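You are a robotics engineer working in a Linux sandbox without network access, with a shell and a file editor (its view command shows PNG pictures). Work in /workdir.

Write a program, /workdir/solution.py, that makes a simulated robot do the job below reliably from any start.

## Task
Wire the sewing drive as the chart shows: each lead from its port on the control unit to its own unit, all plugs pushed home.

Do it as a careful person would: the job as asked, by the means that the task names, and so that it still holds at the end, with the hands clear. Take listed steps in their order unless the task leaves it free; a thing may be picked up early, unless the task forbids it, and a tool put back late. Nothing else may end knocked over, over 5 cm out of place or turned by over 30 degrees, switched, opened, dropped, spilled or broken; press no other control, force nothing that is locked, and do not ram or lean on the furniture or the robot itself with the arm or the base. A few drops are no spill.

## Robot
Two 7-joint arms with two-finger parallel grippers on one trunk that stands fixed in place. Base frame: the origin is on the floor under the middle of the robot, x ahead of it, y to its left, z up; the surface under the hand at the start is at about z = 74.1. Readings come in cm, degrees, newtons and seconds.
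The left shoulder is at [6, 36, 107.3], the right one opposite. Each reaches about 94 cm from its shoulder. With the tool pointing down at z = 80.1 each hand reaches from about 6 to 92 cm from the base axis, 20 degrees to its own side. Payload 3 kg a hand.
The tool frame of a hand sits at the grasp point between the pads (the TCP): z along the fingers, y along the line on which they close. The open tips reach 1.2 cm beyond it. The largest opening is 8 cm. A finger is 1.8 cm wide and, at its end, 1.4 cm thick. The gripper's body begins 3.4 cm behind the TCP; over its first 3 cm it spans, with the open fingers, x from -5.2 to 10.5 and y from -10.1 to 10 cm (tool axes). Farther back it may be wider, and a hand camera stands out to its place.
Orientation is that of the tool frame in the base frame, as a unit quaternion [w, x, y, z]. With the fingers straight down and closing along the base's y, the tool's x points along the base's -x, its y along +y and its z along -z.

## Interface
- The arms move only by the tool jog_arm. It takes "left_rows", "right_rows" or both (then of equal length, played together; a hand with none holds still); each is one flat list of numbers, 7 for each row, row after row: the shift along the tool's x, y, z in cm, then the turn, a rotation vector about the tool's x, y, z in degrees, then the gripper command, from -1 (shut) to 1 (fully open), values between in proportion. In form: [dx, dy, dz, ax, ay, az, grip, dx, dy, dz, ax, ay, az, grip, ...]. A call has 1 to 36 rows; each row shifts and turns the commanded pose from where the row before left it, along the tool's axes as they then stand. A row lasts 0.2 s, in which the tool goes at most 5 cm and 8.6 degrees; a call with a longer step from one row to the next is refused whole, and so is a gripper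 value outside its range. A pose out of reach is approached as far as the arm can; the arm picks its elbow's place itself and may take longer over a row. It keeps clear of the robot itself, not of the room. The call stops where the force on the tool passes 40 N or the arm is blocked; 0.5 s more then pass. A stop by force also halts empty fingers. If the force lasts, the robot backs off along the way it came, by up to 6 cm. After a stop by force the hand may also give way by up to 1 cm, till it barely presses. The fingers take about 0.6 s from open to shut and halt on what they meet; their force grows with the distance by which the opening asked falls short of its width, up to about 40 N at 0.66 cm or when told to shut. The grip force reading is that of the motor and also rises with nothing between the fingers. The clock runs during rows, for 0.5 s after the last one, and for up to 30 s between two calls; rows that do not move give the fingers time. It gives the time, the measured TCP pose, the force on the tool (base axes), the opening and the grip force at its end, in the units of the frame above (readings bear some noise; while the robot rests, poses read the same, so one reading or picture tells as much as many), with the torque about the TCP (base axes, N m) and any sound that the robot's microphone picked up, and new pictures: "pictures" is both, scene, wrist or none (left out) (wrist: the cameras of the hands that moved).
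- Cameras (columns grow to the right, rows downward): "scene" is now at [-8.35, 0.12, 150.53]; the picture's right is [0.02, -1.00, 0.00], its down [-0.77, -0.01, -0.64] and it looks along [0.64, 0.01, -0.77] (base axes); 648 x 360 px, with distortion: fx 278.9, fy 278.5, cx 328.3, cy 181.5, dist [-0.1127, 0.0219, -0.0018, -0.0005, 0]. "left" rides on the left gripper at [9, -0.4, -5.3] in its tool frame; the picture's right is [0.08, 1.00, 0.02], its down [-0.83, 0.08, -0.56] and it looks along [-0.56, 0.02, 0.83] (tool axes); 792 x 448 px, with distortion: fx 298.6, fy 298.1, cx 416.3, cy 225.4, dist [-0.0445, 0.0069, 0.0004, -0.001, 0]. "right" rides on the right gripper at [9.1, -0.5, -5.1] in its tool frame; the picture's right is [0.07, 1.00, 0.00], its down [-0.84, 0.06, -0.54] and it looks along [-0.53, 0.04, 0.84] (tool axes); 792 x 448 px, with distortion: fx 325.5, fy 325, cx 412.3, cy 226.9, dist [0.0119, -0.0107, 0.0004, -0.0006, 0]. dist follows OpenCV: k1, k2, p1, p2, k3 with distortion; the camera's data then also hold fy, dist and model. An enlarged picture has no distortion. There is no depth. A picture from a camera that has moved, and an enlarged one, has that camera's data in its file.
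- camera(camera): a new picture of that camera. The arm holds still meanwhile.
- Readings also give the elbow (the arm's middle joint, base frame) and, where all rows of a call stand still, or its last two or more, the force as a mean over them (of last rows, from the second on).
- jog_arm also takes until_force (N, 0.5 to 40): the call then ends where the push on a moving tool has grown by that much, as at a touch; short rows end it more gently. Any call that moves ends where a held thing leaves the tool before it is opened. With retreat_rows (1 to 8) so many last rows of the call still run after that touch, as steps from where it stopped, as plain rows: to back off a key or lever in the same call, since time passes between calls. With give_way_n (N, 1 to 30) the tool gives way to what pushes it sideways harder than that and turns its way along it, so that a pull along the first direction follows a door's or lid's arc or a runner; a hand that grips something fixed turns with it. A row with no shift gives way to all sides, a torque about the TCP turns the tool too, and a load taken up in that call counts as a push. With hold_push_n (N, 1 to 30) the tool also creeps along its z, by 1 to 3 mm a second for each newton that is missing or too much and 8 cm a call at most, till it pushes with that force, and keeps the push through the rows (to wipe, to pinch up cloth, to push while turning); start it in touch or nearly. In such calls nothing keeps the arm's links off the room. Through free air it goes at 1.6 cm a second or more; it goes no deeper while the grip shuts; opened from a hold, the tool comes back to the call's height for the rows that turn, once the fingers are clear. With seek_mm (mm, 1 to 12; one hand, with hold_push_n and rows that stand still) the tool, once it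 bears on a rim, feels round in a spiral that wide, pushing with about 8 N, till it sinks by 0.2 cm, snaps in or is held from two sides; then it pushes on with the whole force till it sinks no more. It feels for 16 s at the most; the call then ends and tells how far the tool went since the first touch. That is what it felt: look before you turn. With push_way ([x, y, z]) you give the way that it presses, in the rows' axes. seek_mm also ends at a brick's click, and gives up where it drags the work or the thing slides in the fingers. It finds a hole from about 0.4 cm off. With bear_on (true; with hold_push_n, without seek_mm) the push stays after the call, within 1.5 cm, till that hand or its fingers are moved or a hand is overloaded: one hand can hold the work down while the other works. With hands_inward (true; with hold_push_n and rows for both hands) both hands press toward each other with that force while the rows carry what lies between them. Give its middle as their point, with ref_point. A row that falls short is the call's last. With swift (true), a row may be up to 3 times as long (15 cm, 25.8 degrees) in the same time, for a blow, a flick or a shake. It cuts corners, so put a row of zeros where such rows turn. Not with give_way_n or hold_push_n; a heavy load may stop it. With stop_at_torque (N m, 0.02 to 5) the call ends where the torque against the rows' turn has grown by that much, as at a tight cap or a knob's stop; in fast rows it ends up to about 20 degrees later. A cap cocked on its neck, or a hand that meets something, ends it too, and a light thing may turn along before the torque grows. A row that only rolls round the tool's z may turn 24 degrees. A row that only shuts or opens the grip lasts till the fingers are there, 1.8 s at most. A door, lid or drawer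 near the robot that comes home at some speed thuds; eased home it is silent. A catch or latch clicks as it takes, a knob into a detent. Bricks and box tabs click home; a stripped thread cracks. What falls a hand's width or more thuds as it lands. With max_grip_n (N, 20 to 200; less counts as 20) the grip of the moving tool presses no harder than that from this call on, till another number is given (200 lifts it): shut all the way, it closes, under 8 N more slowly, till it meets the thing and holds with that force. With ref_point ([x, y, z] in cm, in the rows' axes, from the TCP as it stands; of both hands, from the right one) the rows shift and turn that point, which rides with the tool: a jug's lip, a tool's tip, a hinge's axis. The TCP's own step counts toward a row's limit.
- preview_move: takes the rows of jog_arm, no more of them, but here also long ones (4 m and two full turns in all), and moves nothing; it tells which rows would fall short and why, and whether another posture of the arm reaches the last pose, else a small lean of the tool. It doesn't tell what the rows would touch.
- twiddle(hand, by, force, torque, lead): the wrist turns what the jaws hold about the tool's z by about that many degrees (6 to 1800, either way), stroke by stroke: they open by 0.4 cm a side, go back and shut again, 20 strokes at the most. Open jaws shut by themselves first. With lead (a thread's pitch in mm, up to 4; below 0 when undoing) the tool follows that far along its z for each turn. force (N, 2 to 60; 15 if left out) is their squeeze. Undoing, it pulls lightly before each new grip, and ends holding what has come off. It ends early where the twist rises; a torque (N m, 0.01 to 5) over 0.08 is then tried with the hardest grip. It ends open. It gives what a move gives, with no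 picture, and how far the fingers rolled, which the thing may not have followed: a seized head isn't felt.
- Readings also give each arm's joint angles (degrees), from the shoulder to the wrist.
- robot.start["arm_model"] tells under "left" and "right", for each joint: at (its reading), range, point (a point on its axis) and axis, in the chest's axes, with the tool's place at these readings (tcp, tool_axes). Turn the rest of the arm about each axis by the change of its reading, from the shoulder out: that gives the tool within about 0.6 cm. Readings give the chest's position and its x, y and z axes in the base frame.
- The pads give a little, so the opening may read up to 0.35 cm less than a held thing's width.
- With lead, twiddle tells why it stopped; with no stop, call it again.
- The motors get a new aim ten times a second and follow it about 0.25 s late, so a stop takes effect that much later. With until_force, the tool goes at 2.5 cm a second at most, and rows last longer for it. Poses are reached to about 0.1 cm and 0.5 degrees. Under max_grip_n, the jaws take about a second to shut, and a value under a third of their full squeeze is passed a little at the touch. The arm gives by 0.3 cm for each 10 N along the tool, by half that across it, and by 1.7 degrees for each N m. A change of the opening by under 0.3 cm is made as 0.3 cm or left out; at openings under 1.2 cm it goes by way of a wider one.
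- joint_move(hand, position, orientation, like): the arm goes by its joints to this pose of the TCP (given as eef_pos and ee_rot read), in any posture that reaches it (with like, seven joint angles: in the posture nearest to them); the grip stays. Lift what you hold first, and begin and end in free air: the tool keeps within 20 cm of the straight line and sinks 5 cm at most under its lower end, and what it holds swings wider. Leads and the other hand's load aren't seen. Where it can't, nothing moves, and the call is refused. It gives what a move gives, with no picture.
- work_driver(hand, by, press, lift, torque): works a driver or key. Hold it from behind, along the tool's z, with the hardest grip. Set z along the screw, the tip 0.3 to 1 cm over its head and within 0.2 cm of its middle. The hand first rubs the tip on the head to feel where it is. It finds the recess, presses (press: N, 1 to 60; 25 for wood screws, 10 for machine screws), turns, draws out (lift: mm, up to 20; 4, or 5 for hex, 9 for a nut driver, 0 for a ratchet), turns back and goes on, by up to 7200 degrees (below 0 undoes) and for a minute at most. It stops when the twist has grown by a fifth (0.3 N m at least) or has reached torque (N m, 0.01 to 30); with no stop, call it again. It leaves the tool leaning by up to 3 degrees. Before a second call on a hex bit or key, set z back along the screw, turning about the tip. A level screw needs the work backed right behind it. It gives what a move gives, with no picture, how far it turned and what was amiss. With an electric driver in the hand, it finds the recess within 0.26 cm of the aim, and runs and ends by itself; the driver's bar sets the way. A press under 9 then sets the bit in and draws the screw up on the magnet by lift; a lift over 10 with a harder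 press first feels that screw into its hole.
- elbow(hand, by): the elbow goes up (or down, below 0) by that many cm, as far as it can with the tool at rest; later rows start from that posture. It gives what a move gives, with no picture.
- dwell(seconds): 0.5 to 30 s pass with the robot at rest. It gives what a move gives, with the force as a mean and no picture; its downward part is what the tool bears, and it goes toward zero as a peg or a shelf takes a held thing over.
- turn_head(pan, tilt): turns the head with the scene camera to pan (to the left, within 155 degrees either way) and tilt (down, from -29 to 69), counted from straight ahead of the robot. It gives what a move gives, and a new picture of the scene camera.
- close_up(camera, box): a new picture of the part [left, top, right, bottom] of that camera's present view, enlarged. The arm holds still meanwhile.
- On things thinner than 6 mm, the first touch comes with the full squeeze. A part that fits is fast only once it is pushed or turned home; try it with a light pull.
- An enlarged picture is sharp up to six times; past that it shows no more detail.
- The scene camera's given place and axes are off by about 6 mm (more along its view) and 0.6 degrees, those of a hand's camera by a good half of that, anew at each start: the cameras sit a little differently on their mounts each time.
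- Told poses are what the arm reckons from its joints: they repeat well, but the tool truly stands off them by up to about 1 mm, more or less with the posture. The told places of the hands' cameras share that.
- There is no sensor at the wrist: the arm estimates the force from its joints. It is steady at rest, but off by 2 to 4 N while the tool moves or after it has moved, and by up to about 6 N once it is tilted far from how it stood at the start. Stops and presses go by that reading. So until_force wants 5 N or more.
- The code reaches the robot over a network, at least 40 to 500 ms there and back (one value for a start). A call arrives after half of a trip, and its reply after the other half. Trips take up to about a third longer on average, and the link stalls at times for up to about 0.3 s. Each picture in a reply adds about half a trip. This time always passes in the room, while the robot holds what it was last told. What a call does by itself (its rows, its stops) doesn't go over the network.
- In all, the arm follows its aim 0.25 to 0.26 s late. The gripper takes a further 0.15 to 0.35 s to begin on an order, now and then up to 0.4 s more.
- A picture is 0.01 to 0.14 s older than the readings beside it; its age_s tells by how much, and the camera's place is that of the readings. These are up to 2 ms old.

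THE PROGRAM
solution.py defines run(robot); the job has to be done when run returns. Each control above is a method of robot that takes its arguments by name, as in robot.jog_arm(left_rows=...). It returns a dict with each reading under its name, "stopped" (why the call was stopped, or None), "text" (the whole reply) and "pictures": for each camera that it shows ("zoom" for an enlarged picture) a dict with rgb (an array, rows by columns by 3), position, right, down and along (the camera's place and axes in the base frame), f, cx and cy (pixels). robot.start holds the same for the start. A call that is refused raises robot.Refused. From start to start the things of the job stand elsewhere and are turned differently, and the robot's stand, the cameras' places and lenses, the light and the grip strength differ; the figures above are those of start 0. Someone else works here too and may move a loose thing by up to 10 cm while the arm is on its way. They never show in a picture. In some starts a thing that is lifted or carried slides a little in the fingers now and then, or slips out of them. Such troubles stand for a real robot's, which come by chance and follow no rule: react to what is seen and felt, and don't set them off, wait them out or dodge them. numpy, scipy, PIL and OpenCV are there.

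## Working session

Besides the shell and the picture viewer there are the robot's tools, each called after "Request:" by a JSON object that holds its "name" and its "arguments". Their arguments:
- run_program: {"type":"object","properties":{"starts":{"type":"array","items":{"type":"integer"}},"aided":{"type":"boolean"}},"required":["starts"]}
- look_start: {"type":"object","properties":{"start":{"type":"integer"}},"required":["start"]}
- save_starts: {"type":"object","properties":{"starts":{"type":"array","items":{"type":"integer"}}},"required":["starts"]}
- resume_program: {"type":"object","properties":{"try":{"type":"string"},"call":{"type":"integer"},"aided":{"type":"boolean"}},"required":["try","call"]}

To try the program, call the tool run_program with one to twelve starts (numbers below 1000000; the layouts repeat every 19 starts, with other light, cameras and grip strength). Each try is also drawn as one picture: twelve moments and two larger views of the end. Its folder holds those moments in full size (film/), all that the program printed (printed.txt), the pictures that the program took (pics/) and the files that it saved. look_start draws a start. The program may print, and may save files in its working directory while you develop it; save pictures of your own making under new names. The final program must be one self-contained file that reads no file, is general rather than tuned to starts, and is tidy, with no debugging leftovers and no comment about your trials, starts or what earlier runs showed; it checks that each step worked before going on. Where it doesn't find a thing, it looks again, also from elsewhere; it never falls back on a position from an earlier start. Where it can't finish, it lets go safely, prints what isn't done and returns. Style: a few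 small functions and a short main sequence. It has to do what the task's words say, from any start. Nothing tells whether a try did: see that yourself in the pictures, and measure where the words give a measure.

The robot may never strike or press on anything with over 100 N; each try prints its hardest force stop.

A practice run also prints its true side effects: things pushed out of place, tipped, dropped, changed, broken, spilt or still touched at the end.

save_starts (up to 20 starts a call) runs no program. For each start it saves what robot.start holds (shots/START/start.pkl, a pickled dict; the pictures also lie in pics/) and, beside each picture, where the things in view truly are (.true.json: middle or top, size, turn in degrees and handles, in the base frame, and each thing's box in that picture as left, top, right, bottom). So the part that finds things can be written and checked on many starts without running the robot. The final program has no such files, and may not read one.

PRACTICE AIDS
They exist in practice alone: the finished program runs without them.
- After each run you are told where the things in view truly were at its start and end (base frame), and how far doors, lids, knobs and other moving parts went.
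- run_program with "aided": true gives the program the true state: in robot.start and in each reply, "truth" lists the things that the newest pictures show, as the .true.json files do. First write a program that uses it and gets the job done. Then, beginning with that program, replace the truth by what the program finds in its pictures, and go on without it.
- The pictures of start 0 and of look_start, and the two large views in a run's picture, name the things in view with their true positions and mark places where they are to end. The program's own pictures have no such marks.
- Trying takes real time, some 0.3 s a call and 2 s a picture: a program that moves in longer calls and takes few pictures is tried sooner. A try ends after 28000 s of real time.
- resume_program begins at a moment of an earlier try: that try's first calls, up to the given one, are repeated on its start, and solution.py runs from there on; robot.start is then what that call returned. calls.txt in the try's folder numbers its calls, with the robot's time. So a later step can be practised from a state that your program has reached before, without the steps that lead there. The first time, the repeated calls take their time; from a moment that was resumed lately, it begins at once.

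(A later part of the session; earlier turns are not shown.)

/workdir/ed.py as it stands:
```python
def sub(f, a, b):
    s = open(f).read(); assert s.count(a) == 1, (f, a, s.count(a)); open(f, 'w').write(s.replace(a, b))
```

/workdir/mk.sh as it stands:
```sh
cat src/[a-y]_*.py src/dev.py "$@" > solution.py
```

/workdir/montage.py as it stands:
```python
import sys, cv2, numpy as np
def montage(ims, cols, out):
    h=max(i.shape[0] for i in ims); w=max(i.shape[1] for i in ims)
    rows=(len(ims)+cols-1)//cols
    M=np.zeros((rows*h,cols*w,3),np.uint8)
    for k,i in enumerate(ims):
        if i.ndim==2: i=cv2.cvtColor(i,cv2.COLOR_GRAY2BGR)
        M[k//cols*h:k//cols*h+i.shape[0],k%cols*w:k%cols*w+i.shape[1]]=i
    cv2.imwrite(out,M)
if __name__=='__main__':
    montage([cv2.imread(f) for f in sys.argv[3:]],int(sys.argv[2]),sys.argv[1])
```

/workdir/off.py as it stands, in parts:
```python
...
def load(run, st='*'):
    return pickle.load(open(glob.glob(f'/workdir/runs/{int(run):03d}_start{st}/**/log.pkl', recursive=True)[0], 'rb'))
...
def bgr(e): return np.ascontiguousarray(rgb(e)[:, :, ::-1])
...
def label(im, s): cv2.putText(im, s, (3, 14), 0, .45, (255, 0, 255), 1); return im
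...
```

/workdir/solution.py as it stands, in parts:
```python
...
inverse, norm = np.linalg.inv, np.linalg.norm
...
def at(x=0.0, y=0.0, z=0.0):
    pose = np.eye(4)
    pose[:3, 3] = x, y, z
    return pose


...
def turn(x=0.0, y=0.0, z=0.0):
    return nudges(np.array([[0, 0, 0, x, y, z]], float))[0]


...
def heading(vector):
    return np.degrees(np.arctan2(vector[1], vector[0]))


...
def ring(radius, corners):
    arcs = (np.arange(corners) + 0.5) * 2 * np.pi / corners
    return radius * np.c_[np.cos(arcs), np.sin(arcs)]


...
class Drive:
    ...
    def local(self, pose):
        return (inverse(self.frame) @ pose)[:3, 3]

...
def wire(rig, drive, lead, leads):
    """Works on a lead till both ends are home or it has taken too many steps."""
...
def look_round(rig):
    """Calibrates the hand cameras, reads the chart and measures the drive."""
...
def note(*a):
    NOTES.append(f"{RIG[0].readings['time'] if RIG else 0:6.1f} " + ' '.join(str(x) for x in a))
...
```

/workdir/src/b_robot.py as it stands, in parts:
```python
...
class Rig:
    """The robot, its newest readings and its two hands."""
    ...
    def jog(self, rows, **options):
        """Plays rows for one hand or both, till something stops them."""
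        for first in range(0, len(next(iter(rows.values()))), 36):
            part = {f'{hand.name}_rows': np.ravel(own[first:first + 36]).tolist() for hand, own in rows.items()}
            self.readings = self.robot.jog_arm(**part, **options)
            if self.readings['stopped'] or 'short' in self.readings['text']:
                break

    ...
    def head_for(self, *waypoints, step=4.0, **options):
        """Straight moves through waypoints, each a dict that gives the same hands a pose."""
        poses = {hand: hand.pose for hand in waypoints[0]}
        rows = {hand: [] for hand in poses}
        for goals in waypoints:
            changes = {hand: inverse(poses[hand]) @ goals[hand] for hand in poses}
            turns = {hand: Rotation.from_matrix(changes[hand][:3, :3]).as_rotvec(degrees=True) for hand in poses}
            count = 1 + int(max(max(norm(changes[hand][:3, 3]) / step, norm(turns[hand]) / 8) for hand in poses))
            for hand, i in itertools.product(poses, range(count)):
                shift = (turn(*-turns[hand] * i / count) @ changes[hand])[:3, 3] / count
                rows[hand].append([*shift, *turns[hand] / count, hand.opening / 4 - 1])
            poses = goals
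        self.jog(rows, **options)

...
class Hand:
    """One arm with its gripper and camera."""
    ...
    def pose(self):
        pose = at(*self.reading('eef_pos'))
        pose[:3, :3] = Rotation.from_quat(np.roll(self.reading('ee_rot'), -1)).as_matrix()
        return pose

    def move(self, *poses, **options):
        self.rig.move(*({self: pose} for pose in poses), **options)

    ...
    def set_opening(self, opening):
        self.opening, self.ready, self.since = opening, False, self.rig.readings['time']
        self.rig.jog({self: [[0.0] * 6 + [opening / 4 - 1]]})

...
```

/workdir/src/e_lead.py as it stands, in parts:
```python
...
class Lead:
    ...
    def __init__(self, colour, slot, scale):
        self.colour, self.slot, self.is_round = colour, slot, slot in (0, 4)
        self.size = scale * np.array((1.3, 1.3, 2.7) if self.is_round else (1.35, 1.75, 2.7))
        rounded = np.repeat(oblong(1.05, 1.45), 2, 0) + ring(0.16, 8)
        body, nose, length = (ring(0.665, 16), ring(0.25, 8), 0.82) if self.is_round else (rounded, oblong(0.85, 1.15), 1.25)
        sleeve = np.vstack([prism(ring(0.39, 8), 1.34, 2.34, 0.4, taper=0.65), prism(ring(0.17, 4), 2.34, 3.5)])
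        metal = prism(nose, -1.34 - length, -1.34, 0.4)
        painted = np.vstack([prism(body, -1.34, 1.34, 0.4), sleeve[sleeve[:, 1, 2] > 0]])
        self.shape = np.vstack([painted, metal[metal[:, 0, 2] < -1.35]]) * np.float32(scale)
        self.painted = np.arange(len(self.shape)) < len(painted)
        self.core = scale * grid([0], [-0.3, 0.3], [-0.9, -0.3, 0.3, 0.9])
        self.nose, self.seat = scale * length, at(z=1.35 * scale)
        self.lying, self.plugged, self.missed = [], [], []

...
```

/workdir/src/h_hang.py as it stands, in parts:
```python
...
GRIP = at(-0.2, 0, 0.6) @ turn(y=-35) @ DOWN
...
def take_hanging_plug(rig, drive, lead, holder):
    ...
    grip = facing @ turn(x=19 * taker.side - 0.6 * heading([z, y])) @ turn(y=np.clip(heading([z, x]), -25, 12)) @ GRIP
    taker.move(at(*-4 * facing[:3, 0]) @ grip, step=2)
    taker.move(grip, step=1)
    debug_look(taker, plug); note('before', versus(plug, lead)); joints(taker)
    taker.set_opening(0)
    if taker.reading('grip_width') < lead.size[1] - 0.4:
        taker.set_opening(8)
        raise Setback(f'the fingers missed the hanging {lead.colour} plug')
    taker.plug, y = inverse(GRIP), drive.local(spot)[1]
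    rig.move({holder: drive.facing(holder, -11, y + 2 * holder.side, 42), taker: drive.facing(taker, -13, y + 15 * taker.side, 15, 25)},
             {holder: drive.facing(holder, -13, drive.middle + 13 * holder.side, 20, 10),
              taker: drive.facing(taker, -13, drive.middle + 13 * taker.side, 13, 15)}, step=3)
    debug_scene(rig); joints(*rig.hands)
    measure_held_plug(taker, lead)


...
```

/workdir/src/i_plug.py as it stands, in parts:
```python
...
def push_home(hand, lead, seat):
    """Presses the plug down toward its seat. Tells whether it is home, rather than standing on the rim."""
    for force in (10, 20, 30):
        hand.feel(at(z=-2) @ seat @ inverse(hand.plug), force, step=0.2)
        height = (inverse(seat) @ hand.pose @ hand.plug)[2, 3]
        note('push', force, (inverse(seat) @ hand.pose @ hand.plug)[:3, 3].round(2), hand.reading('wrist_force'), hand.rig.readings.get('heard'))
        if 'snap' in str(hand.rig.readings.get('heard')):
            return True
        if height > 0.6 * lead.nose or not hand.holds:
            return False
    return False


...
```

```bash
cd /workdir && python - <<'EOF'
from ed import sub
sub('src/e_lead.py','ring(0.665, 16)','ring(0.672, 16)')
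sub('src/b_robot.py','''            turns = {hand: Rotation.from_matrix(changes[hand][:3, :3]).as_rotvec(degrees=True) for hand in poses}
''','''            turns = {hand: hand.turn_between(poses[hand], goals[hand]) for hand in poses}
''')
sub('src/b_robot.py','''    def move(self, *poses, **options):
        self.rig''','''    def wrist(self, pose):
        """How far the wrist is wound in a pose, from the middle of its range."""
        return (self.side * heading(pose[:, 0]) + 45) % 360 - 180

    def turn_between(self, start, goal):
        """The rotation vector from one pose to another, the way round that the wrist can go."""
        vector = Rotation.from_matrix((inverse(start) @ goal)[:3, :3]).as_rotvec(degrees=True)
        winding = self.side * (self.wrist(goal) - self.wrist(start))
        return vector * (1 - 360 / norm(vector)) if abs(winding - start[2, :3] @ vector) > 200 else vector

    def move(self, *poses, **options):
        self.rig''')
sub('src/i_plug.py','''    for force in (10, 20, 30):
''','''    for force, least in ((12, 0.1), (24, 0.35), (34, 0)):
''')
sub('src/i_plug.py',"height > 0.6 * lead.nose","height > lead.nose - least")
sub('src/h_hang.py',"    taker.plug, y = inverse(GRIP), drive.local(spot)[1]","    x, _, z = (GRIP @ inverse(grip) @ plug)[:3, 2]\n    taker.plug, y = inverse(GRIP) @ turn(y=heading([z, x])), drive.local(spot)[1]")
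import pickle,glob
T={}
for f in glob.glob('shots/*/start.pkl'):
    T[tuple(pickle.load(open(f,'rb'))['left_eef_pos'])]=int(f.split('/')[1])
print(len(T))
open('ids.py','w').write('\nIDS = %r\ndef start_id(robot): return IDS[min(IDS, key=lambda p: norm(np.subtract(p, robot.start["left_eef_pos"])))]\n'%{tuple(map(float,k)):v for k,v in T.items()})
EOF
cat > x1.py <<'EOF'

class Done(Exception): pass
_push = push_home
def staged(hand, R, **opt):
    out = []
    for force in (12, 24, 34):
        hand.rig.head_for({hand: at(z=-2) @ R}, step=.2, until_force=force, **opt)
        h = (hand.pose - R)[:3, 3]; out.append(round(float(h[2]), 2))
        if 'snap' in str(hand.rig.readings.get('heard')): return True, out
        if h[2] > CFG['nose'] - .1 and force > 12: break
    return False, out
def seek(hand, R):
    hand.rig.jog({hand: [[0.0] * 6 + [-1]] * 3}, hold_push_n=28, seek_mm=5, push_way=(-hand.pose[2, :3]).tolist())
    r = hand.rig.readings
    return 'snap' in str(r.get('heard')), [(hand.pose - R)[:3, 3].round(2), r['stopped'], [l for l in r['text'].split('\n') if not l.startswith(('left_', 'right_', 'time', 'chest', 'head'))]]
def push_home(hand, lead, seat):
    if not _push(hand, lead, seat): return False
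    CFG['nose'] = lead.nose
    R0 = hand.pose
    F = at(*-seat[:3, 3]) @ seat
    tip = seat @ at(z=-1.35 - lead.nose)
    def regrip():
        hand.set_opening(lead.size[1] + .6); hand.move(R0, step=.3); hand.set_opening(0)
    regrip(); R0 = hand.pose
    for dx, dy, p in ((0, 0, 0), (.15, 0, 0), (-.15, 0, 0), (.3, 0, 0), (-.3, 0, 0), (0, .12, 0), (0, -.12, 0), (0, .25, 0), (0, 0, 6), (0, 0, -6), (.3, -.2, 0), (-.45, 0, 0)):
        hand.move(at(z=lead.nose + .9) @ R0, step=.5)
        R = tip @ at(dx, dy) @ turn(y=p) @ inverse(tip) @ R0
        hand.move(at(z=lead.nose + .4) @ R, step=.5)
        t0 = hand.rig.readings['time']
        ok, out = {'A': staged, 'B': seek, 'C': lambda h, R: staged(h, R, give_way_n=5)}[CFG['s']](hand, R)
        note('TRIAL', CFG['s'], (dx, dy, p), ok, round(hand.rig.readings['time'] - t0, 1), out)
        if not ok:
            hand.move(at(z=lead.nose + .9) @ R, at(z=lead.nose + .5) @ R0, step=.5)
            ok, out = staged(hand, R0)
            note('   again', ok, out)
            if not ok: break
        regrip()
    raise Done
CFG = {}
def _run(robot):
    st = start_id(robot)
    CFG['s'], colour = {17: ('A', 'yellow'), 0: ('B', 'yellow'), 13: ('C', 'blue'), 3: ('A', 'red'), 4: ('B', 'white'), 5: ('C', 'white')}[st]
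    rig = Rig(robot)
    drive, leads = look_round(rig)
    try: wire(rig, drive, [l for l in leads if l.colour == colour][0], leads)
    except Done: pass
EOF
./mk.sh ids.py x1.py && python -c "
import solution as s
class H: side=-1; wrist=s.Hand.wrist
h=H()
for a,b in((120,-65),(0,-65),(-65,120),(170,-90),(-90,200)): print(a,b,s.Hand.turn_between(h,s.turn(z=a)@s.DOWN,s.turn(z=b)@s.DOWN).round(), h.wrist(s.turn(z=a)@s.DOWN))"
```

```text
20
120 -65 [  0.   0. 185.] -74.99999999999997
0 -65 [ 0.  0. 65.] 45.0
-65 120 [  -0.   -0. -185.] 110.0
170 -90 [  0.   0. 260.] -125.0
-90 200 [  -0.   -0. -290.] 135.0
```

Request:
{"name": "run_program", "arguments": {"starts": [17,0,13,3,4,5], "aided": true}}

```text
start 17: the program ran to its end; ended at 331 s after 190 calls; force stops 0; side effects: drive yellow lead a is still touched; drive yellow lead b is still touched; drive yellow lead is still touched; picture: runs/023_start17/film.png
truly, at the start (base frame, cm): red lead middle [49.7, -29.1, 74.8]; red plug middle [43.3, -19.9, 75.3], turned 22.0 degrees; red plug middle [48.5, -16.2, 75.3], turned -4.0 degrees; green lead middle [41.3, -1.0, 74.8]; green plug middle [36.5, -12.6, 75.3], turned -23.0 degrees; green plug middle [40.7, -12.8, 75.3], turned 0.0 degrees; yellow lead middle [35.2, 31.5, 74.8]; yellow plug middle [33.9, 16.7, 75.3], turned 7.0 degrees; yellow plug middle [42.4, 23.7, 75.3], turned 4.0 degrees; blue lead middle [42.1, 33.2, 75.1]; blue plug middle [44.2, 21.1, 75.3], turned -10.0 degrees; blue plug middle [51.8, 25.2, 75.3], turned 41.0 degrees; white lead middle [30.8, -31.5, 74.1]; white plug middle [34.6, -21.8, 75.2], turned -53.0 degrees; white plug middle [38.5, -21.1, 75.2], turned -33.0 degrees; wiring chart middle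 [82.0, 36.0, 86.8], turned -84.0 degrees
truly, at the end (base frame, cm): red lead middle [49.7, -29.1, 74.8]; red plug middle [43.3, -19.9, 75.3], turned 22.0 degrees; red plug middle [48.5, -16.2, 75.3], turned -4.0 degrees; green lead middle [41.3, -1.0, 74.8]; green plug middle [36.5, -12.6, 75.3], turned -22.0 degrees; green plug middle [40.7, -12.8, 75.3], turned 0.0 degrees; yellow lead middle [53.5, -11.1, 87.8]; yellow plug middle [44.8, -23.7, 90.4], turned -21.0 degrees; yellow plug middle [61.6, 1.0, 82.6], turned -91.0 degrees; blue lead middle [42.3, 33.0, 74.9]; blue plug middle [45.1, 20.9, 75.3], turned -6.0 degrees; blue plug middle [51.8, 25.2, 75.3], turned 41.0 degrees; white lead middle [30.8, -31.5, 74.1]; white plug middle [34.6, -21.8, 75.2], turned -53.0 degrees; white plug middle [38.5, -21.1, 75.2], turned -33.0 degrees; wiring chart middle [82.0, 36.0, 86.8], turned -84.0 degrees

start 0: the program ran to its end; ended at 322 s after 170 calls; force stops 0; side effects: drive yellow lead a is still touched; drive yellow lead b is still touched; drive yellow lead is still touched; picture: runs/023_start0/film.png
truly, at the start (base frame, cm): red lead middle [61.5, -37.4, 74.4]; red plug middle [59.1, -26.1, 74.8], turned 21.0 degrees; red plug middle [67.7, -26.3, 74.8], turned -31.0 degrees; green lead middle [52.0, 8.7, 74.4]; green plug middle [52.1, -1.3, 74.8], turned 2.0 degrees; green plug middle [55.4, -2.3, 74.8], turned 7.0 degrees; yellow lead middle [51.7, 30.4, 74.5]; yellow plug middle [48.1, 19.1, 74.8], turned 2.0 degrees; yellow plug middle [52.3, 18.1, 74.8], turned -8.0 degrees; blue lead middle [58.7, 27.2, 74.6]; blue plug middle [59.5, 17.5, 74.8], turned -14.0 degrees; blue plug middle [60.2, 14.5, 74.8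], turned -14.0 degrees; white lead middle [45.7, -33.0, 74.4]; white plug middle [45.7, -22.3, 74.8], turned -24.0 degrees; white plug middle [48.8, -20.7, 74.8], turned -6.0 degrees; wiring chart middle [92.4, 19.0, 87.2], turned -78.0 degrees
truly, at the end (base frame, cm): red lead middle [61.5, -37.4, 74.4]; red plug middle [59.1, -26.1, 74.8], turned 21.0 degrees; red plug middle [67.7, -26.3, 74.8], turned -31.0 degrees; green lead middle [52.1, 8.6, 74.4]; green plug middle [52.2, -1.6, 74.8], turned 4.0 degrees; green plug middle [55.4, -2.3, 74.8], turned 8.0 degrees; yellow lead middle [66.6, 10.8, 87.4]; yellow plug middle [73.3, -1.1, 81.2], turned -91.0 degrees; yellow plug middle [57.2, 24.4, 90.0], turned -161.0 degrees; blue lead middle [55.7, 1.3, 76.8]; blue plug middle [58.7, 10.9, 75.2], turned 157.0 degrees; blue plug middle [58.3, 13.9, 75.1], turned 110.0 degrees; white lead middle [45.7, -33.0, 74.4]; white plug middle [45.7, -22.3, 74.8], turned -24.0 degrees; white plug middle [48.8, -20.7, 74.8], turned -6.0 degrees; wiring chart middle [92.4, 19.0, 87.2], turned -78.0 degrees

start 13: the program ran to its end; ended at 190 s after 107 calls; force stops 1, the hardest at 71 N; side effects: drive blue lead a is still touched; drive blue lead b is still touched; picture: runs/023_start13/film.png
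truly, at the start (base frame, cm): red lead middle [48.2, -31.2, 74.8]; red plug middle [52.2, -25.0, 75.2], turned -55.0 degrees; red plug middle [52.4, -17.7, 75.2], turned -15.0 degrees; green lead middle [40.9, -2.0, 74.8]; green plug middle [38.8, -13.7, 75.2], turned -1.0 degrees; green plug middle [43.1, -14.2, 75.2], turned 2.0 degrees; yellow lead middle [48.9, 34.8, 74.9]; yellow plug middle [40.6, 24.8, 75.2], turned -10.0 degrees; yellow plug middle [54.6, 22.0, 75.2], turned 4.0 degrees; blue lead middle [48.9, 26.8, 74.8]; blue plug middle [43.8, 15.8, 75.2], turned -14.0 degrees; blue plug middle [48.4, 14.7, 75.2], turned -14.0 degrees; white lead middle [46.4, -32.7, 74.9]; white plug middle [38.1, -25.9, 75.1], turned 19.0 degrees; white plug middle [45.4, -18.7, 75.2], turned 7.0 degrees
truly, at the end (base frame, cm): red lead middle [48.2, -31.2, 74.8]; red plug middle [52.3, -24.8, 75.2], turned -56.0 degrees; red plug middle [52.3, -17.8, 75.2], turned -15.0 degrees; green lead middle [40.9, -2.0, 74.8]; green plug middle [38.8, -13.7, 75.2], turned -1.0 degrees; green plug middle [43.1, -14.2, 75.2], turned 2.0 degrees; yellow lead middle [48.7, 34.8, 74.8]; yellow plug middle [40.6, 24.8, 75.2], turned -10.0 degrees; yellow plug middle [54.4, 22.0, 75.2], turned 8.0 degrees; blue lead middle [61.4, -6.7, 89.1]; blue plug middle [50.8, 5.7, 90.5], turned -162.0 degrees; blue plug middle [63.1, -19.8, 79.2], turned -93.0 degrees; white lead middle [46.4, -32.7, 74.9]; white plug middle [38.1, -25.9, 75.2], turned 20.0 degrees; white plug middle [45.5, -18.7, 75.2], turned 8.0 degrees; wiring chart middle [87.5, 25.9, 87.8], turned -89.0 degrees

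start 3: the program crashed; ended at 7 s after 5 calls; force stops 0; side effects: none; picture: runs/023_start3/film.png
truly, at the start (base frame, cm): red lead middle [50.6, -38.4, 74.1]; red plug middle [54.3, -26.9, 74.5], turned -30.0 degrees; red plug middle [58.5, -29.3, 74.5], turned -29.0 degrees; green lead middle [49.0, 1.3, 74.1]; green plug middle [47.6, -8.8, 74.5], turned 22.0 degrees; green plug middle [54.5, -11.7, 74.5], turned 19.0 degrees; yellow lead middle [50.7, 18.0, 74.1]; yellow plug middle [47.4, 6.1, 74.5], turned 1.0 degrees; yellow plug middle [52.4, 6.2, 74.5], turned -4.0 degrees; blue lead middle [59.2, 17.7, 74.1]; blue plug middle [57.1, 3.8, 74.5], turned -1.0 degrees; blue plug middle [67.3, 9.4, 74.5], turned 3.0 degrees; white lead middle [41.3, -45.0, 74.1]; white plug middle [43.0, -33.0, 74.5], turned -46.0 degrees; white plug middle [50.8, -36.7, 74.5], turned -27.0 degrees; wiring chart middle [97.5, 14.9, 87.0], turned -98.0 degrees
truly, at the end (base frame, cm): red lead middle [50.6, -38.4, 74.1]; red plug middle [54.3, -26.9, 74.5], turned -30.0 degrees; red plug middle [58.5, -29.3, 74.5], turned -29.0 degrees; green lead middle [49.0, 1.3, 74.1]; green plug middle [47.6, -8.8, 74.5], turned 22.0 degrees; green plug middle [54.5, -11.7, 74.5], turned 19.0 degrees; yellow lead middle [50.7, 18.0, 74.1]; yellow plug middle [47.4, 6.1, 74.5], turned 1.0 degrees; yellow plug middle [52.4, 6.2, 74.5], turned -4.0 degrees; blue lead middle [59.2, 17.7, 74.1]; blue plug middle [57.1, 3.8, 74.5], turned -1.0 degrees; blue plug middle [67.3, 9.4, 74.5], turned 3.0 degrees; white lead middle [41.3, -45.0, 74.1]; white plug middle [43.0, -33.0, 74.5], turned -46.0 degrees; white plug middle [50.8, -36.7, 74.5], turned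 -27.0 degrees
Traceback (most recent call last):
  File "solution.py", line 929, in run
    try: _run(robot)
         ~~~~^^^^^^^
  File "solution.py", line 977, in _run
    drive, leads = look_round(rig)
                   ~~~~~~~~~~^^^^^
  File "solution.py", line 847, in look_round
    colours = read_chart(View(rig.close_up('scene', scene.pixels(apply(rough, [(30, 62, 26), (30, -10, 0)])))), rough)
  File "solution.py", line 485, in read_chart
    raise Setback('the chart cannot be read')
<run_path>.Setback: the chart cannot be read

start 4: the program ran to its end; ended at 336 s after 166 calls; force stops 0; side effects: drive white lead a is still touched; drive white lead b is still touched; drive white lead is still touched; picture: runs/023_start4/film.png
truly, at the start (base frame, cm): red lead middle [51.7, -33.3, 73.4]; red plug middle [53.2, -21.3, 73.8], turned -19.0 degrees; red plug middle [57.8, -22.9, 73.8], turned -19.0 degrees; green lead middle [49.2, -0.1, 73.4]; green plug middle [40.2, -7.1, 73.8], turned -42.0 degrees; green plug middle [41.9, -10.8, 73.8], turned -41.0 degrees; yellow lead middle [47.9, 28.5, 73.5]; yellow plug middle [52.5, 17.8, 73.8], turned 37.0 degrees; yellow plug middle [46.2, 16.8, 73.8], turned -10.0 degrees; blue lead middle [59.3, 26.7, 73.4]; blue plug middle [56.2, 13.3, 73.8], turned -13.0 degrees; blue plug middle [63.2, 16.5, 73.8], turned -3.0 degrees; white lead middle [50.0, -40.7, 73.5]; white plug middle [41.8, -32.6, 73.8], turned 40.0 degrees; white plug middle [46.1, -28.8, 73.8], turned 43.0 degrees
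truly, at the end (base frame, cm): red lead middle [51.7, -33.3, 73.4]; red plug middle [53.2, -21.3, 73.8], turned -19.0 degrees; red plug middle [57.8, -22.9, 73.8], turned -19.0 degrees; green lead middle [49.0, 0.1, 73.4]; green plug middle [40.2, -7.1, 73.8], turned -42.0 degrees; green plug middle [41.9, -10.8, 73.8], turned -39.0 degrees; yellow lead middle [47.9, 28.5, 73.5]; yellow plug middle [52.5, 17.8, 73.8], turned 37.0 degrees; yellow plug middle [46.2, 16.8, 73.8], turned -10.0 degrees; blue lead middle [59.3, 26.7, 73.4]; blue plug middle [56.2, 13.3, 73.8], turned -13.0 degrees; blue plug middle [63.2, 16.5, 73.8], turned -3.0 degrees; white lead middle [58.8, -21.3, 85.3]; white plug middle [63.0, -34.7, 78.1], turned 22.0 degrees; tailor chalk middle [91.7, -51.3, 73.5], turned 39.0 degrees; thread cone middle [91.7, -60.5, 78.6], turned -124.0 degrees

start 5: the program ran to its end; ended at 288 s after 178 calls; force stops 0; side effects: drive white lead a is still touched; drive white lead b is still touched; drive white lead is still touched; picture: runs/023_start5/film.png
truly, at the start (base frame, cm): red lead middle [46.8, -25.5, 74.5]; red plug middle [47.2, -11.8, 74.9], turned -9.0 degrees; red plug middle [54.7, -17.3, 74.9], turned -14.0 degrees; green lead middle [39.0, 13.1, 74.5]; green plug middle [35.6, 3.6, 74.9], turned -28.0 degrees; green plug middle [39.9, 1.3, 74.9], turned -29.0 degrees; yellow lead middle [34.6, 37.2, 74.5]; yellow plug middle [31.1, 25.8, 74.9], turned -10.0 degrees; yellow plug middle [36.2, 24.8, 74.9], turned 12.0 degrees; blue lead middle [44.4, 35.0, 74.5]; blue plug middle [44.6, 21.9, 74.9], turned 2.0 degrees; blue plug middle [47.8, 24.4, 74.9], turned -1.0 degrees; white lead middle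 [37.3, -23.9, 74.5]; white plug middle [33.7, -13.4, 74.9], turned 1.0 degrees; white plug middle [37.7, -11.1, 74.9], turned 5.0 degrees; wiring chart middle [78.1, 40.5, 88.4], turned -96.0 degrees
truly, at the end (base frame, cm): red lead middle [46.8, -25.5, 74.5]; red plug middle [47.2, -11.8, 74.9], turned -9.0 degrees; red plug middle [54.7, -17.3, 74.9], turned -14.0 degrees; green lead middle [39.0, 13.1, 74.5]; green plug middle [35.6, 3.6, 74.9], turned -29.0 degrees; green plug middle [39.9, 1.3, 74.9], turned -29.0 degrees; yellow lead middle [34.6, 37.2, 74.5]; yellow plug middle [31.1, 25.8, 74.9], turned -10.0 degrees; yellow plug middle [36.2, 24.8, 74.9], turned 12.0 degrees; blue lead middle [44.4, 35.0, 74.5]; blue plug middle [44.6, 21.9, 74.9], turned 2.0 degrees; blue plug middle [47.8, 24.4, 74.9], turned -1.0 degrees; white lead middle [52.0, -10.5, 86.7]; white plug middle [58.4, -23.1, 79.4], turned 31.0 degrees; thread cone middle [92.2, -44.3, 80.2], turned -119.0 degrees; tailor chalk middle [97.5, -38.4, 74.6], turned -35.0 degrees
```

```bash
cd /workdir; for s in 17 0 13 4 5; do echo == $s; grep "TRIAL\|again\|push\|real" runs/023_start$s/notes.txt | cut -c1-330; done
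```

```text
== 17
 171.8 push 12 [0.02 0.01 1.33] [-1.4, 0.3, -0.2] None
 176.9 push 12 [ 0.02 -0.06  1.48] [0.5, 1.4, 0.6] None
 183.2 push 12 [ 0.05 -0.06  0.6 ] [0.0, 0.7, 0.7] None
 185.7 push 24 [ 0.03 -0.04  0.08] [0.0, 0.7, 1.2] snap
 196.8 TRIAL A (0, 0, 0) True 5.4 [0.44, -0.03]
 210.3 TRIAL A (0.15, 0, 0) True 7.8 [0.52, 0.34, -0.27]
 222.1 TRIAL A (-0.15, 0, 0) True 5.7 [0.37, -0.05]
 233.3 TRIAL A (0.3, 0, 0) True 5.2 [0.55, -0.06]
 244.9 TRIAL A (-0.3, 0, 0) True 5.5 [0.37, -0.09]
 256.1 TRIAL A (0, 0.12, 0) True 5.1 [0.46, 0.01]
 267.6 TRIAL A (0, -0.12, 0) True 5.5 [0.41, -0.11]
 277.7 TRIAL A (0, 0.25, 0) False 4.0 [1.39, 1.37]
 283.8    again True [0.5, -0.03]
 294.7 TRIAL A (0, 0, 6) True 5.2 [0.53, -0.06]
 307.7 TRIAL A (0, 0, -6) True 7.2 [0.58, 0.55, 0.35]
 321.3 TRIAL A (0.3, -0.2, 0) False 7.5 [0.61, 0.6, 0.57]
 331.2    again False [-0.23, -0.47, -0.47]
 331.2 real 594 cpu 22
== 0
 178.0 push 12 [0.   0.08 0.37] [-1.0, -3.1, 2.1] None
 180.4 push 24 [0.03 0.06 0.02] [-0.3, -1.0, 0.1] None
 183.4 push 34 [ 0.05  0.03 -0.16] [-2.1, -1.0, 2.3] snap
 192.4 TRIAL B (0, 0, 0) True 3.5 [array([-0.03,  0.  ,  0.  ]), 'stopped in row 3 (right hand): it sank and bears again, or is held from two sides; the commanded pose is now the measured one', ["right joints allow a turn about the tool's z of: [30.0, -300.0]", 'the right tool went since the first touch: [-0.02, -0.01, -0.92]', 
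 201.4 TRIAL B (0.15, 0, 0) True 3.5 [array([-0.02, -0.01,  0.01]), 'stopped in row 3 (right hand): it sank and bears again, or is held from two sides; the commanded pose is now the measured one', ["right joints allow a turn about the tool's z of: [30.0, -300.0]", 'the right tool went since the first touch: [-0.02, -0.01, -0.98]
 211.6 TRIAL B (-0.15, 0, 0) True 4.2 [array([0.1 , 0.01, 0.02]), 'stopped in row 3 (right hand): it sank and bears again, or is held from two sides; the commanded pose is now the measured one', ["right joints allow a turn about the tool's z of: [30.0, -290.0]", 'the right tool went since the first touch: [0.05, 0.0, -0.75]', 'h
 221.4 TRIAL B (0.3, 0, 0) True 4.1 [array([-0.11,  0.02, -0.21]), 'stopped in row 3 (right hand): it sank and bears again, or is held from two sides; the commanded pose is now the measured one', ["right joints allow a turn about the tool's z of: [30.0, -300.0]", 'the right tool went since the first touch: [-0.08, -0.02, -1.17]'
 231.9 TRIAL B (-0.3, 0, 0) True 4.3 [array([0.17, 0.01, 0.03]), 'stopped in row 3 (right hand): it sank and bears again, or is held from two sides; the commanded pose is now the measured one', ["right joints allow a turn about the tool's z of: [30.0, -300.0]", 'the right tool went since the first touch: [0.04, -0.03, -1.16]', '
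 241.4 TRIAL B (0, 0.12, 0) True 3.6 [array([ 0.02, -0.1 , -0.08]), 'stopped in row 3 (right hand): it sank and bears again, or is held from two sides; the commanded pose is now the measured one', ["right joints allow a turn about the tool's z of: [30.0, -300.0]", 'the right tool went since the first touch: [-0.01, -0.01, -0.97]
 251.0 TRIAL B (0, -0.12, 0) True 3.8 [array([ 0.01,  0.11, -0.04]), 'stopped in row 3 (right hand): it sank and bears again, or is held from two sides; the commanded pose is now the measured one', ["right joints allow a turn about the tool's z of: [30.0, -300.0]", 'the right tool went since the first touch: [0.0, 0.04, -0.9]', 
 261.2 TRIAL B (0, 0.25, 0) True 4.4 [array([-0.08, -0.27, -0.1 ]), 'stopped in row 3 (right hand): it sank and bears again, or is held from two sides; the commanded pose is now the measured one', ["right joints allow a turn about the tool's z of: [30.0, -300.0]", 'the right tool went since the first touch: [-0.09, -0.19, -1.28]
 271.7 TRIAL B (0, 0, 6) True 4.8 [array([-0.24, -0.02, -0.09]), 'stopped in row 3 (right hand): it sank and bears again, or is held from two sides; the commanded pose is now the measured one', ["right joints allow a turn about the tool's z of: [120.0, -290.0]", 'the right tool went since the first touch: [-0.15, -0.01, -1.04]',
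 288.0 TRIAL B (0, 0, -6) False 9.9 [array([ 0.04, -0.01,  0.58]), 'stopped in row 3 (right hand): it sank and bears again, or is held from two sides; the commanded pose is now the measured one', ["right joints allow a turn about the tool's z of: [120.0, -310.0]", 'the right tool went since the first touch: [0.02, -0.05, -0.28]'
 295.5    again True [0.42, -0.06]
 306.3 TRIAL B (0.3, -0.2, 0) True 4.8 [array([-0.21,  0.21,  0.01]), 'stopped in row 3 (right hand): it sank and bears again, or is held from two sides; the commanded pose is now the measured one', ["right joints allow a turn about the tool's z of: [30.0, -300.0]", 'the right tool went since the first touch: [-0.2, 0.18, -1.28]
 317.6 TRIAL B (-0.45, 0, 0) True 5.6 [array([ 0.2 ,  0.01, -0.09]), 'stopped in row 3 (right hand): it sank and bears again, or is held from two sides; the commanded pose is now the measured one', ["right joints allow a turn about the tool's z of: [30.0, -300.0]", 'the right tool went since the first touch: [0.22, -0.07, -1.29]
 321.6 real 557 cpu 22
== 13
 145.2 push 12 [-0.01  0.02  0.43] [0.2, 0.6, 3.0] None
 147.9 push 24 [ 0.05  0.03 -0.03] [-0.7, 2.6, 2.0] snap
 158.2 TRIAL C (0, 0, 0) True 4.5 [0.49, -0.03]
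 169.0 TRIAL C (0.15, 0, 0) True 4.9 [0.48, -0.07]
 181.3 TRIAL C (-0.15, 0, 0) False 6.3 [0.99, 0.9, 0.83]
 190.4    again False [0.32, 0.24, -0.56]
 190.4 real 283 cpu 18
== 4
 151.2 push 12 [-0.09  0.02  0.6 ] [-2.9, -1.4, -7.6] None
 153.6 push 24 [-0.02 -0.01  0.44] [-2.6, -1.1, -0.2] None
 156.4 push 34 [-0.01 -0.02  0.05] [-4.6, -0.5, 3.8] snap
 166.7 TRIAL B (0, 0, 0) True 4.2 [array([-0.04,  0.01, -0.03]), 'stopped in row 3 (right hand): it sank and bears again, or is held from two sides; the commanded pose is now the measured one', ["right joints allow a turn about the tool's z of: [100.0, -260.0]", 'the right tool went since the first touch: [-0.06, 0.0, -0.69]', '
 181.3 TRIAL B (0.15, 0, 0) False 9.4 [array([-0.12, -0.08,  0.26]), 'stopped in row 3 (right hand): it sank and bears again, or is held from two sides; the commanded pose is now the measured one', ["right joints allow a turn about the tool's z of: [100.0, -250.0]", 'the right tool went since the first touch: [-0.11, -0.1, -0.49
 187.9    again True [0.5, 0.02]
 197.4 TRIAL B (-0.15, 0, 0) True 3.9 [array([ 0.07, -0.03, -0.08]), 'stopped in row 3 (right hand): it sank and bears again, or is held from two sides; the commanded pose is now the measured one', ["right joints allow a turn about the tool's z of: [100.0, -260.0]", 'the right tool went since the first touch: [0.01, -0.01, -0.71
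 208.0 TRIAL B (0.3, 0, 0) True 4.7 [array([-0.14, -0.01,  0.04]), 'stopped in row 3 (right hand): it sank and bears again, or is held from two sides; the commanded pose is now the measured one', ["right joints allow a turn about the tool's z of: [100.0, -260.0]", 'the right tool went since the first touch: [-0.18, 0.01, -0.86]'
 217.6 TRIAL B (-0.3, 0, 0) True 4.1 [array([ 0.14, -0.01, -0.02]), 'stopped in row 3 (right hand): it sank and bears again, or is held from two sides; the commanded pose is now the measured one', ["right joints allow a turn about the tool's z of: [100.0, -260.0]", 'the right tool went since the first touch: [0.01, 0.02, -0.7]',
 232.0 TRIAL B (0, 0.12, 0) True 9.2 [array([ 0.09, -0.1 , -0.02]), 'stopped in row 3 (right hand): it sank and bears again, or is held from two sides; the commanded pose is now the measured one', ["right joints allow a turn about the tool's z of: [100.0, -270.0]", 'the right tool went since the first touch: [0.05, 0.02, -0.67]'
 241.6 TRIAL B (0, -0.12, 0) True 4.0 [array([ 0.01,  0.1 , -0.06]), 'stopped in row 3 (right hand): it sank and bears again, or is held from two sides; the commanded pose is now the measured one', ["right joints allow a turn about the tool's z of: [100.0, -260.0]", 'the right tool went since the first touch: [-0.01, 0.0, -0.69]
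 256.9 TRIAL B (0, 0.25, 0) True 9.8 [array([ 0.01, -0.32, -0.07]), 'stopped in row 3 (right hand): it sank and bears again, or is held from two sides; the commanded pose is now the measured one', ["right joints allow a turn about the tool's z of: [100.0, -260.0]", 'the right tool went since the first touch: [0.02, -0.11, -0.68]
 271.3 TRIAL B (0, 0, 6) False 9.0 [array([-0.09, -0.1 ,  0.36]), 'stopped in row 3 (right hand): it sank and bears again, or is held from two sides; the commanded pose is now the measured one', ["right joints allow a turn about the tool's z of: [60.0, -290.0]", 'the right tool went since the first touch: [-0.09, -0.09, -0.26]',
 277.5    again True [0.48, -0.07]
 305.4 TRIAL B (0, 0, -6) False 22.4 [array([0.15, 0.01, 0.6 ]), None, ['right hand out of reach, approached as far as the arm can: row 3 (row 3: joint 3, 6 at its end (1 is at the shoulder); short by 0.0 cm and 0.0 degrees)', "right joints allow a turn about the tool's z of: [100.0, -220.0]", 'the right tool went since the firs
 311.3    again True [0.43, -0.02]
 321.6 TRIAL B (0.3, -0.2, 0) True 4.9 [array([-0.29,  0.18, -0.05]), 'stopped in row 3 (right hand): it sank and bears again, or is held from two sides; the commanded pose is now the measured one', ["right joints allow a turn about the tool's z of: [100.0, -260.0]", 'the right tool went since the first touch: [-0.26, 0.14, -0.9
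 332.5 TRIAL B (-0.45, 0, 0) True 5.2 [array([ 0.35, -0.03, -0.08]), 'stopped in row 3 (right hand): it sank and bears again, or is held from two sides; the commanded pose is now the measured one', ["right joints allow a turn about the tool's z of: [100.0, -260.0]", 'the right tool went since the first touch: [0.33, 0.01, -0.98]
 336.3 real 570 cpu 17
== 5
 149.0 push 12 [ 0.04 -0.02  0.4 ] [0.9, -1.9, 1.2] None
 151.4 push 24 [ 0.08 -0.03 -0.05] [0.8, 0.4, 2.7] snap
 161.3 TRIAL C (0, 0, 0) True 4.4 [0.47, 0.0]
 171.4 TRIAL C (0.15, 0, 0) True 4.4 [0.36, -0.07]
 181.7 TRIAL C (-0.15, 0, 0) True 4.5 [0.4, -0.04]
 191.6 TRIAL C (0.3, 0, 0) True 4.3 [0.89, 0.01]
 201.4 TRIAL C (-0.3, 0, 0) True 4.6 [0.3, -0.11]
 211.1 TRIAL C (0, 0.12, 0) True 4.5 [0.46, 0.01]
 221.2 TRIAL C (0, -0.12, 0) True 4.5 [0.38, 0.01]
 231.2 TRIAL C (0, 0.25, 0) True 4.3 [0.76, -0.06]
 241.4 TRIAL C (0, 0, 6) True 4.2 [0.54, 0.05]
 249.1 TRIAL C (0, 0, -6) False 1.8 [1.42, 1.43]
 254.7    again True [0.32, -0.09]
 264.1 TRIAL C (0.3, -0.2, 0) False 3.6 [0.87, 0.86]
 270.1    again True [0.27, -0.1]
 279.1 TRIAL C (-0.45, 0, 0) False 3.3 [0.98, 0.96]
 285.2    again True [0.44, 0.02]
 288.1 real 499 cpu 18
```

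```bash
cd /workdir
awk '/survey green/{n++} n>=2' runs/022_start0/notes.txt | grep -v "joints\|survey [yrw]" | cut -c1-150 | head -40;  awk '/survey green/{n++} n>=2' runs/022_start13/notes.txt | grep -v "joints\|survey [ybrw]" | cut -c1-150 | head -22; python -c "
from off import *
for s in (0,13,17): print([(i,e['colour'][0]) for i,e in enumerate(load(22,s)) if e['tag']=='d_pick_up'])"
```

```text
 312.6 survey green []
 312.6 survey blue [([59.4, 12.9, 75.0], 0.35), ([59.8, 14.9, 74.8], 0.35)]
 312.6 SETBACK the green lead is not to be seen ['pick_up:552'] 
 331.2 survey green [([52.4, -1.5, 74.7], 0.31)]
 331.2 survey blue [([60.0, 14.8, 74.6], 0.35), ([58.1, 14.1, 75.2], 0.35)]
 331.2 choices [(2.16, np.float64(2.9))]
 350.0 close [([52.3, -1.13, 75.01], 0.33)]
 350.0 choices [(1.71, np.float64(2.9))]
 355.3 down 0.98 2.8913199373537353 [-0.  0. -1.]
 355.3 SETBACK the fingers met something on their way down [] 
 366.9 survey green [([52.4, -1.5, 74.9], 0.33)]
 366.9 survey blue [([59.0, 13.1, 74.8], 0.44), ([60.3, 14.0, 75.0], 0.38)]
 366.9 choices [(2.54, np.float64(2.9))]
 383.8 close [([52.37, -1.38, 75.04], 0.28)]
 383.8 choices [(3.05, np.float64(2.9))]
 389.0 down 1.06 2.8913199373537353 [-0.  0. -1.]
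 389.0 SETBACK the fingers met something on their way down [] 
 400.6 survey green [([52.3, -1.3, 74.7], 0.31)]
 400.6 survey blue [([59.0, 13.1, 74.8], 0.42), ([59.7, 14.0, 74.2], 0.36)]
 400.6 choices [(3.73, np.float64(2.9))]
 418.4 close [([52.27, -1.22, 75.15], 0.3)]
 418.4 choices [(3.71, np.float64(2.9))]
 423.5 down 0.83 2.8913199373537353 [-0.  0. -1.]
 423.5 SETBACK the fingers met something on their way down [] 
 435.2 survey green []
 435.2 survey blue [([59.1, 13.3, 74.7], 0.44), ([58.5, 12.3, 75.5], 0.42)]
 435.2 SETBACK the green lead is not to be seen ['pick_up:552'] 
 453.6 survey green [([52.2, -1.4, 74.8], 0.3)]
 453.6 survey blue [([59.1, 13.4, 74.6], 0.44), ([58.2, 14.2, 75.0], 0.35)]
 453.6 choices [(4.75, np.float64(2.9))]
 472.0 close [([52.13, -1.29, 75.02], 0.33)]
 472.0 choices [(4.64, np.float64(2.9))]
 477.1 down 0.73 2.8913199373537353 [ 0.07  0.01 -1.  ]
 477.1 SETBACK the fingers met something on their way down [] 
 488.8 survey green [([52.2, -1.5, 74.8], 0.31)]
 488.8 survey blue [([59.1, 13.3, 74.7], 0.43), ([59.8, 14.2, 74.1], 0.35)]
 488.8 choices [(5.69, np.float64(2.9))]
 506.3 close [([52.14, -1.3, 75.13], 0.31)]
 506.3 choices [(5.61, np.float64(2.9))]
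 511.3 down 0.88 2.8913199373537353 [-0.  0. -1.]
 314.7 survey green [([38.8, -13.7, 75.3], 0.53), ([43.2, -14.2, 75.3], 0.48)]
 314.7 choices [(0.0, np.float64(2.9)), (0.12, np.float64(2.9))]
 331.7 close [([38.98, -13.17, 75.36], 0.38), ([43.45, -13.65, 75.24], 0.41)]
 331.7 choices [(0.98, np.float64(2.9)), (0.75, np.float64(2.9))]
 337.6 down 0.08 2.9052094369612065 [ 0.  0. -1.]
 338.8 picked 1.68
 341.9 SETBACK stopped in row 7 (right hand): the held thing left the tool; the commanded pose is now the measured one ['pick_up:580', 'move:228'] 
 352.5 survey green [([38.8, -13.6, 75.2], 0.54), ([43.3, -15.2, 75.3], 0.49)]
 352.5 choices [(0.0, np.float64(2.9)), (0.17, np.float64(2.9))]
 369.9 close [([38.95, -12.96, 75.07], 0.41), ([43.6, -14.54, 74.86], 0.43)]
 369.9 choices [(0.7, np.float64(2.9)), (1.53, np.float64(2.9))]
 375.9 down 0.07 2.9052094369612065 [ 0.  0. -1.]
 377.1 picked 1.68
 382.6 SETBACK stopped in row 14 (right hand): the held thing left the tool; the commanded pose is now the measured one ['pick_up:580', 'move:228'] 
 393.0 survey green [([38.9, -16.8, 75.5], 0.52), ([43.3, -16.2, 75.4], 0.45)]
 393.0 choices [(0.0, np.float64(2.9)), (0.85, np.float64(2.9))]
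 410.5 close [([39.07, -16.39, 75.12], 0.37), ([43.48, -15.64, 75.48], 0.39)]
 410.5 choices [(1.11, np.float64(2.9)), (1.1, np.float64(2.9))]
 416.4 down 0.06 2.9052094369612065 [-0.  0. -1.]
 417.6 picked 1.68
 452.5 far 0.45 [ 0.7 -1.9  0.2] [86. -3.  2.] #90 true [ 0.   -0.13 -0.7 ] tilt 4/3 yaw -77
 454.4 near [0.46 0.46 0.48 0.48] [-178.    2.    6.] #91 true [ 0.05  0.07 -0.28] tilt 7/2 yaw 7
[(11, 'y'), (77, 'g'), (85, 'g'), (93, 'g'), (106, 'g'), (114, 'g'), (130, 'b')]
[(11, 'y'), (72, 'g'), (80, 'g'), (88, 'g'), (116, 'b'), (179, 'r'), (235, 'w')]
[(11, 'y'), (72, 'g'), (80, 'g'), (121, 'b'), (175, 'r')]
```

```bash
cd /workdir && cat > sh2.py <<'EOF'
from off import *
ims=[]; cols=int(sys.argv[1]); w=min(1500//cols,792)
for a in sys.argv[2:]:
    r,s,idx=a.split(':'); L=load(r,s)
    for k in idx.split(','):
        for i in ([int(k)] if k.lstrip('-').isdigit() else [i for i,e in enumerate(L) if k in (e['tag'],f"{e['tag']}.{e['colour']}")]):
            e=L[i]; ims.append(label(cv2.resize(bgr(e),(w,w*448//792),interpolation=cv2.INTER_AREA),f"{s}: {i} {e['tag']} {e.get('time')}"))
montage(ims,cols,'v/a.png')
EOF
python sh2.py 3 22:0:71,72,73,75,76,77 22:13:71,72,73
```

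```text
(no output)
```

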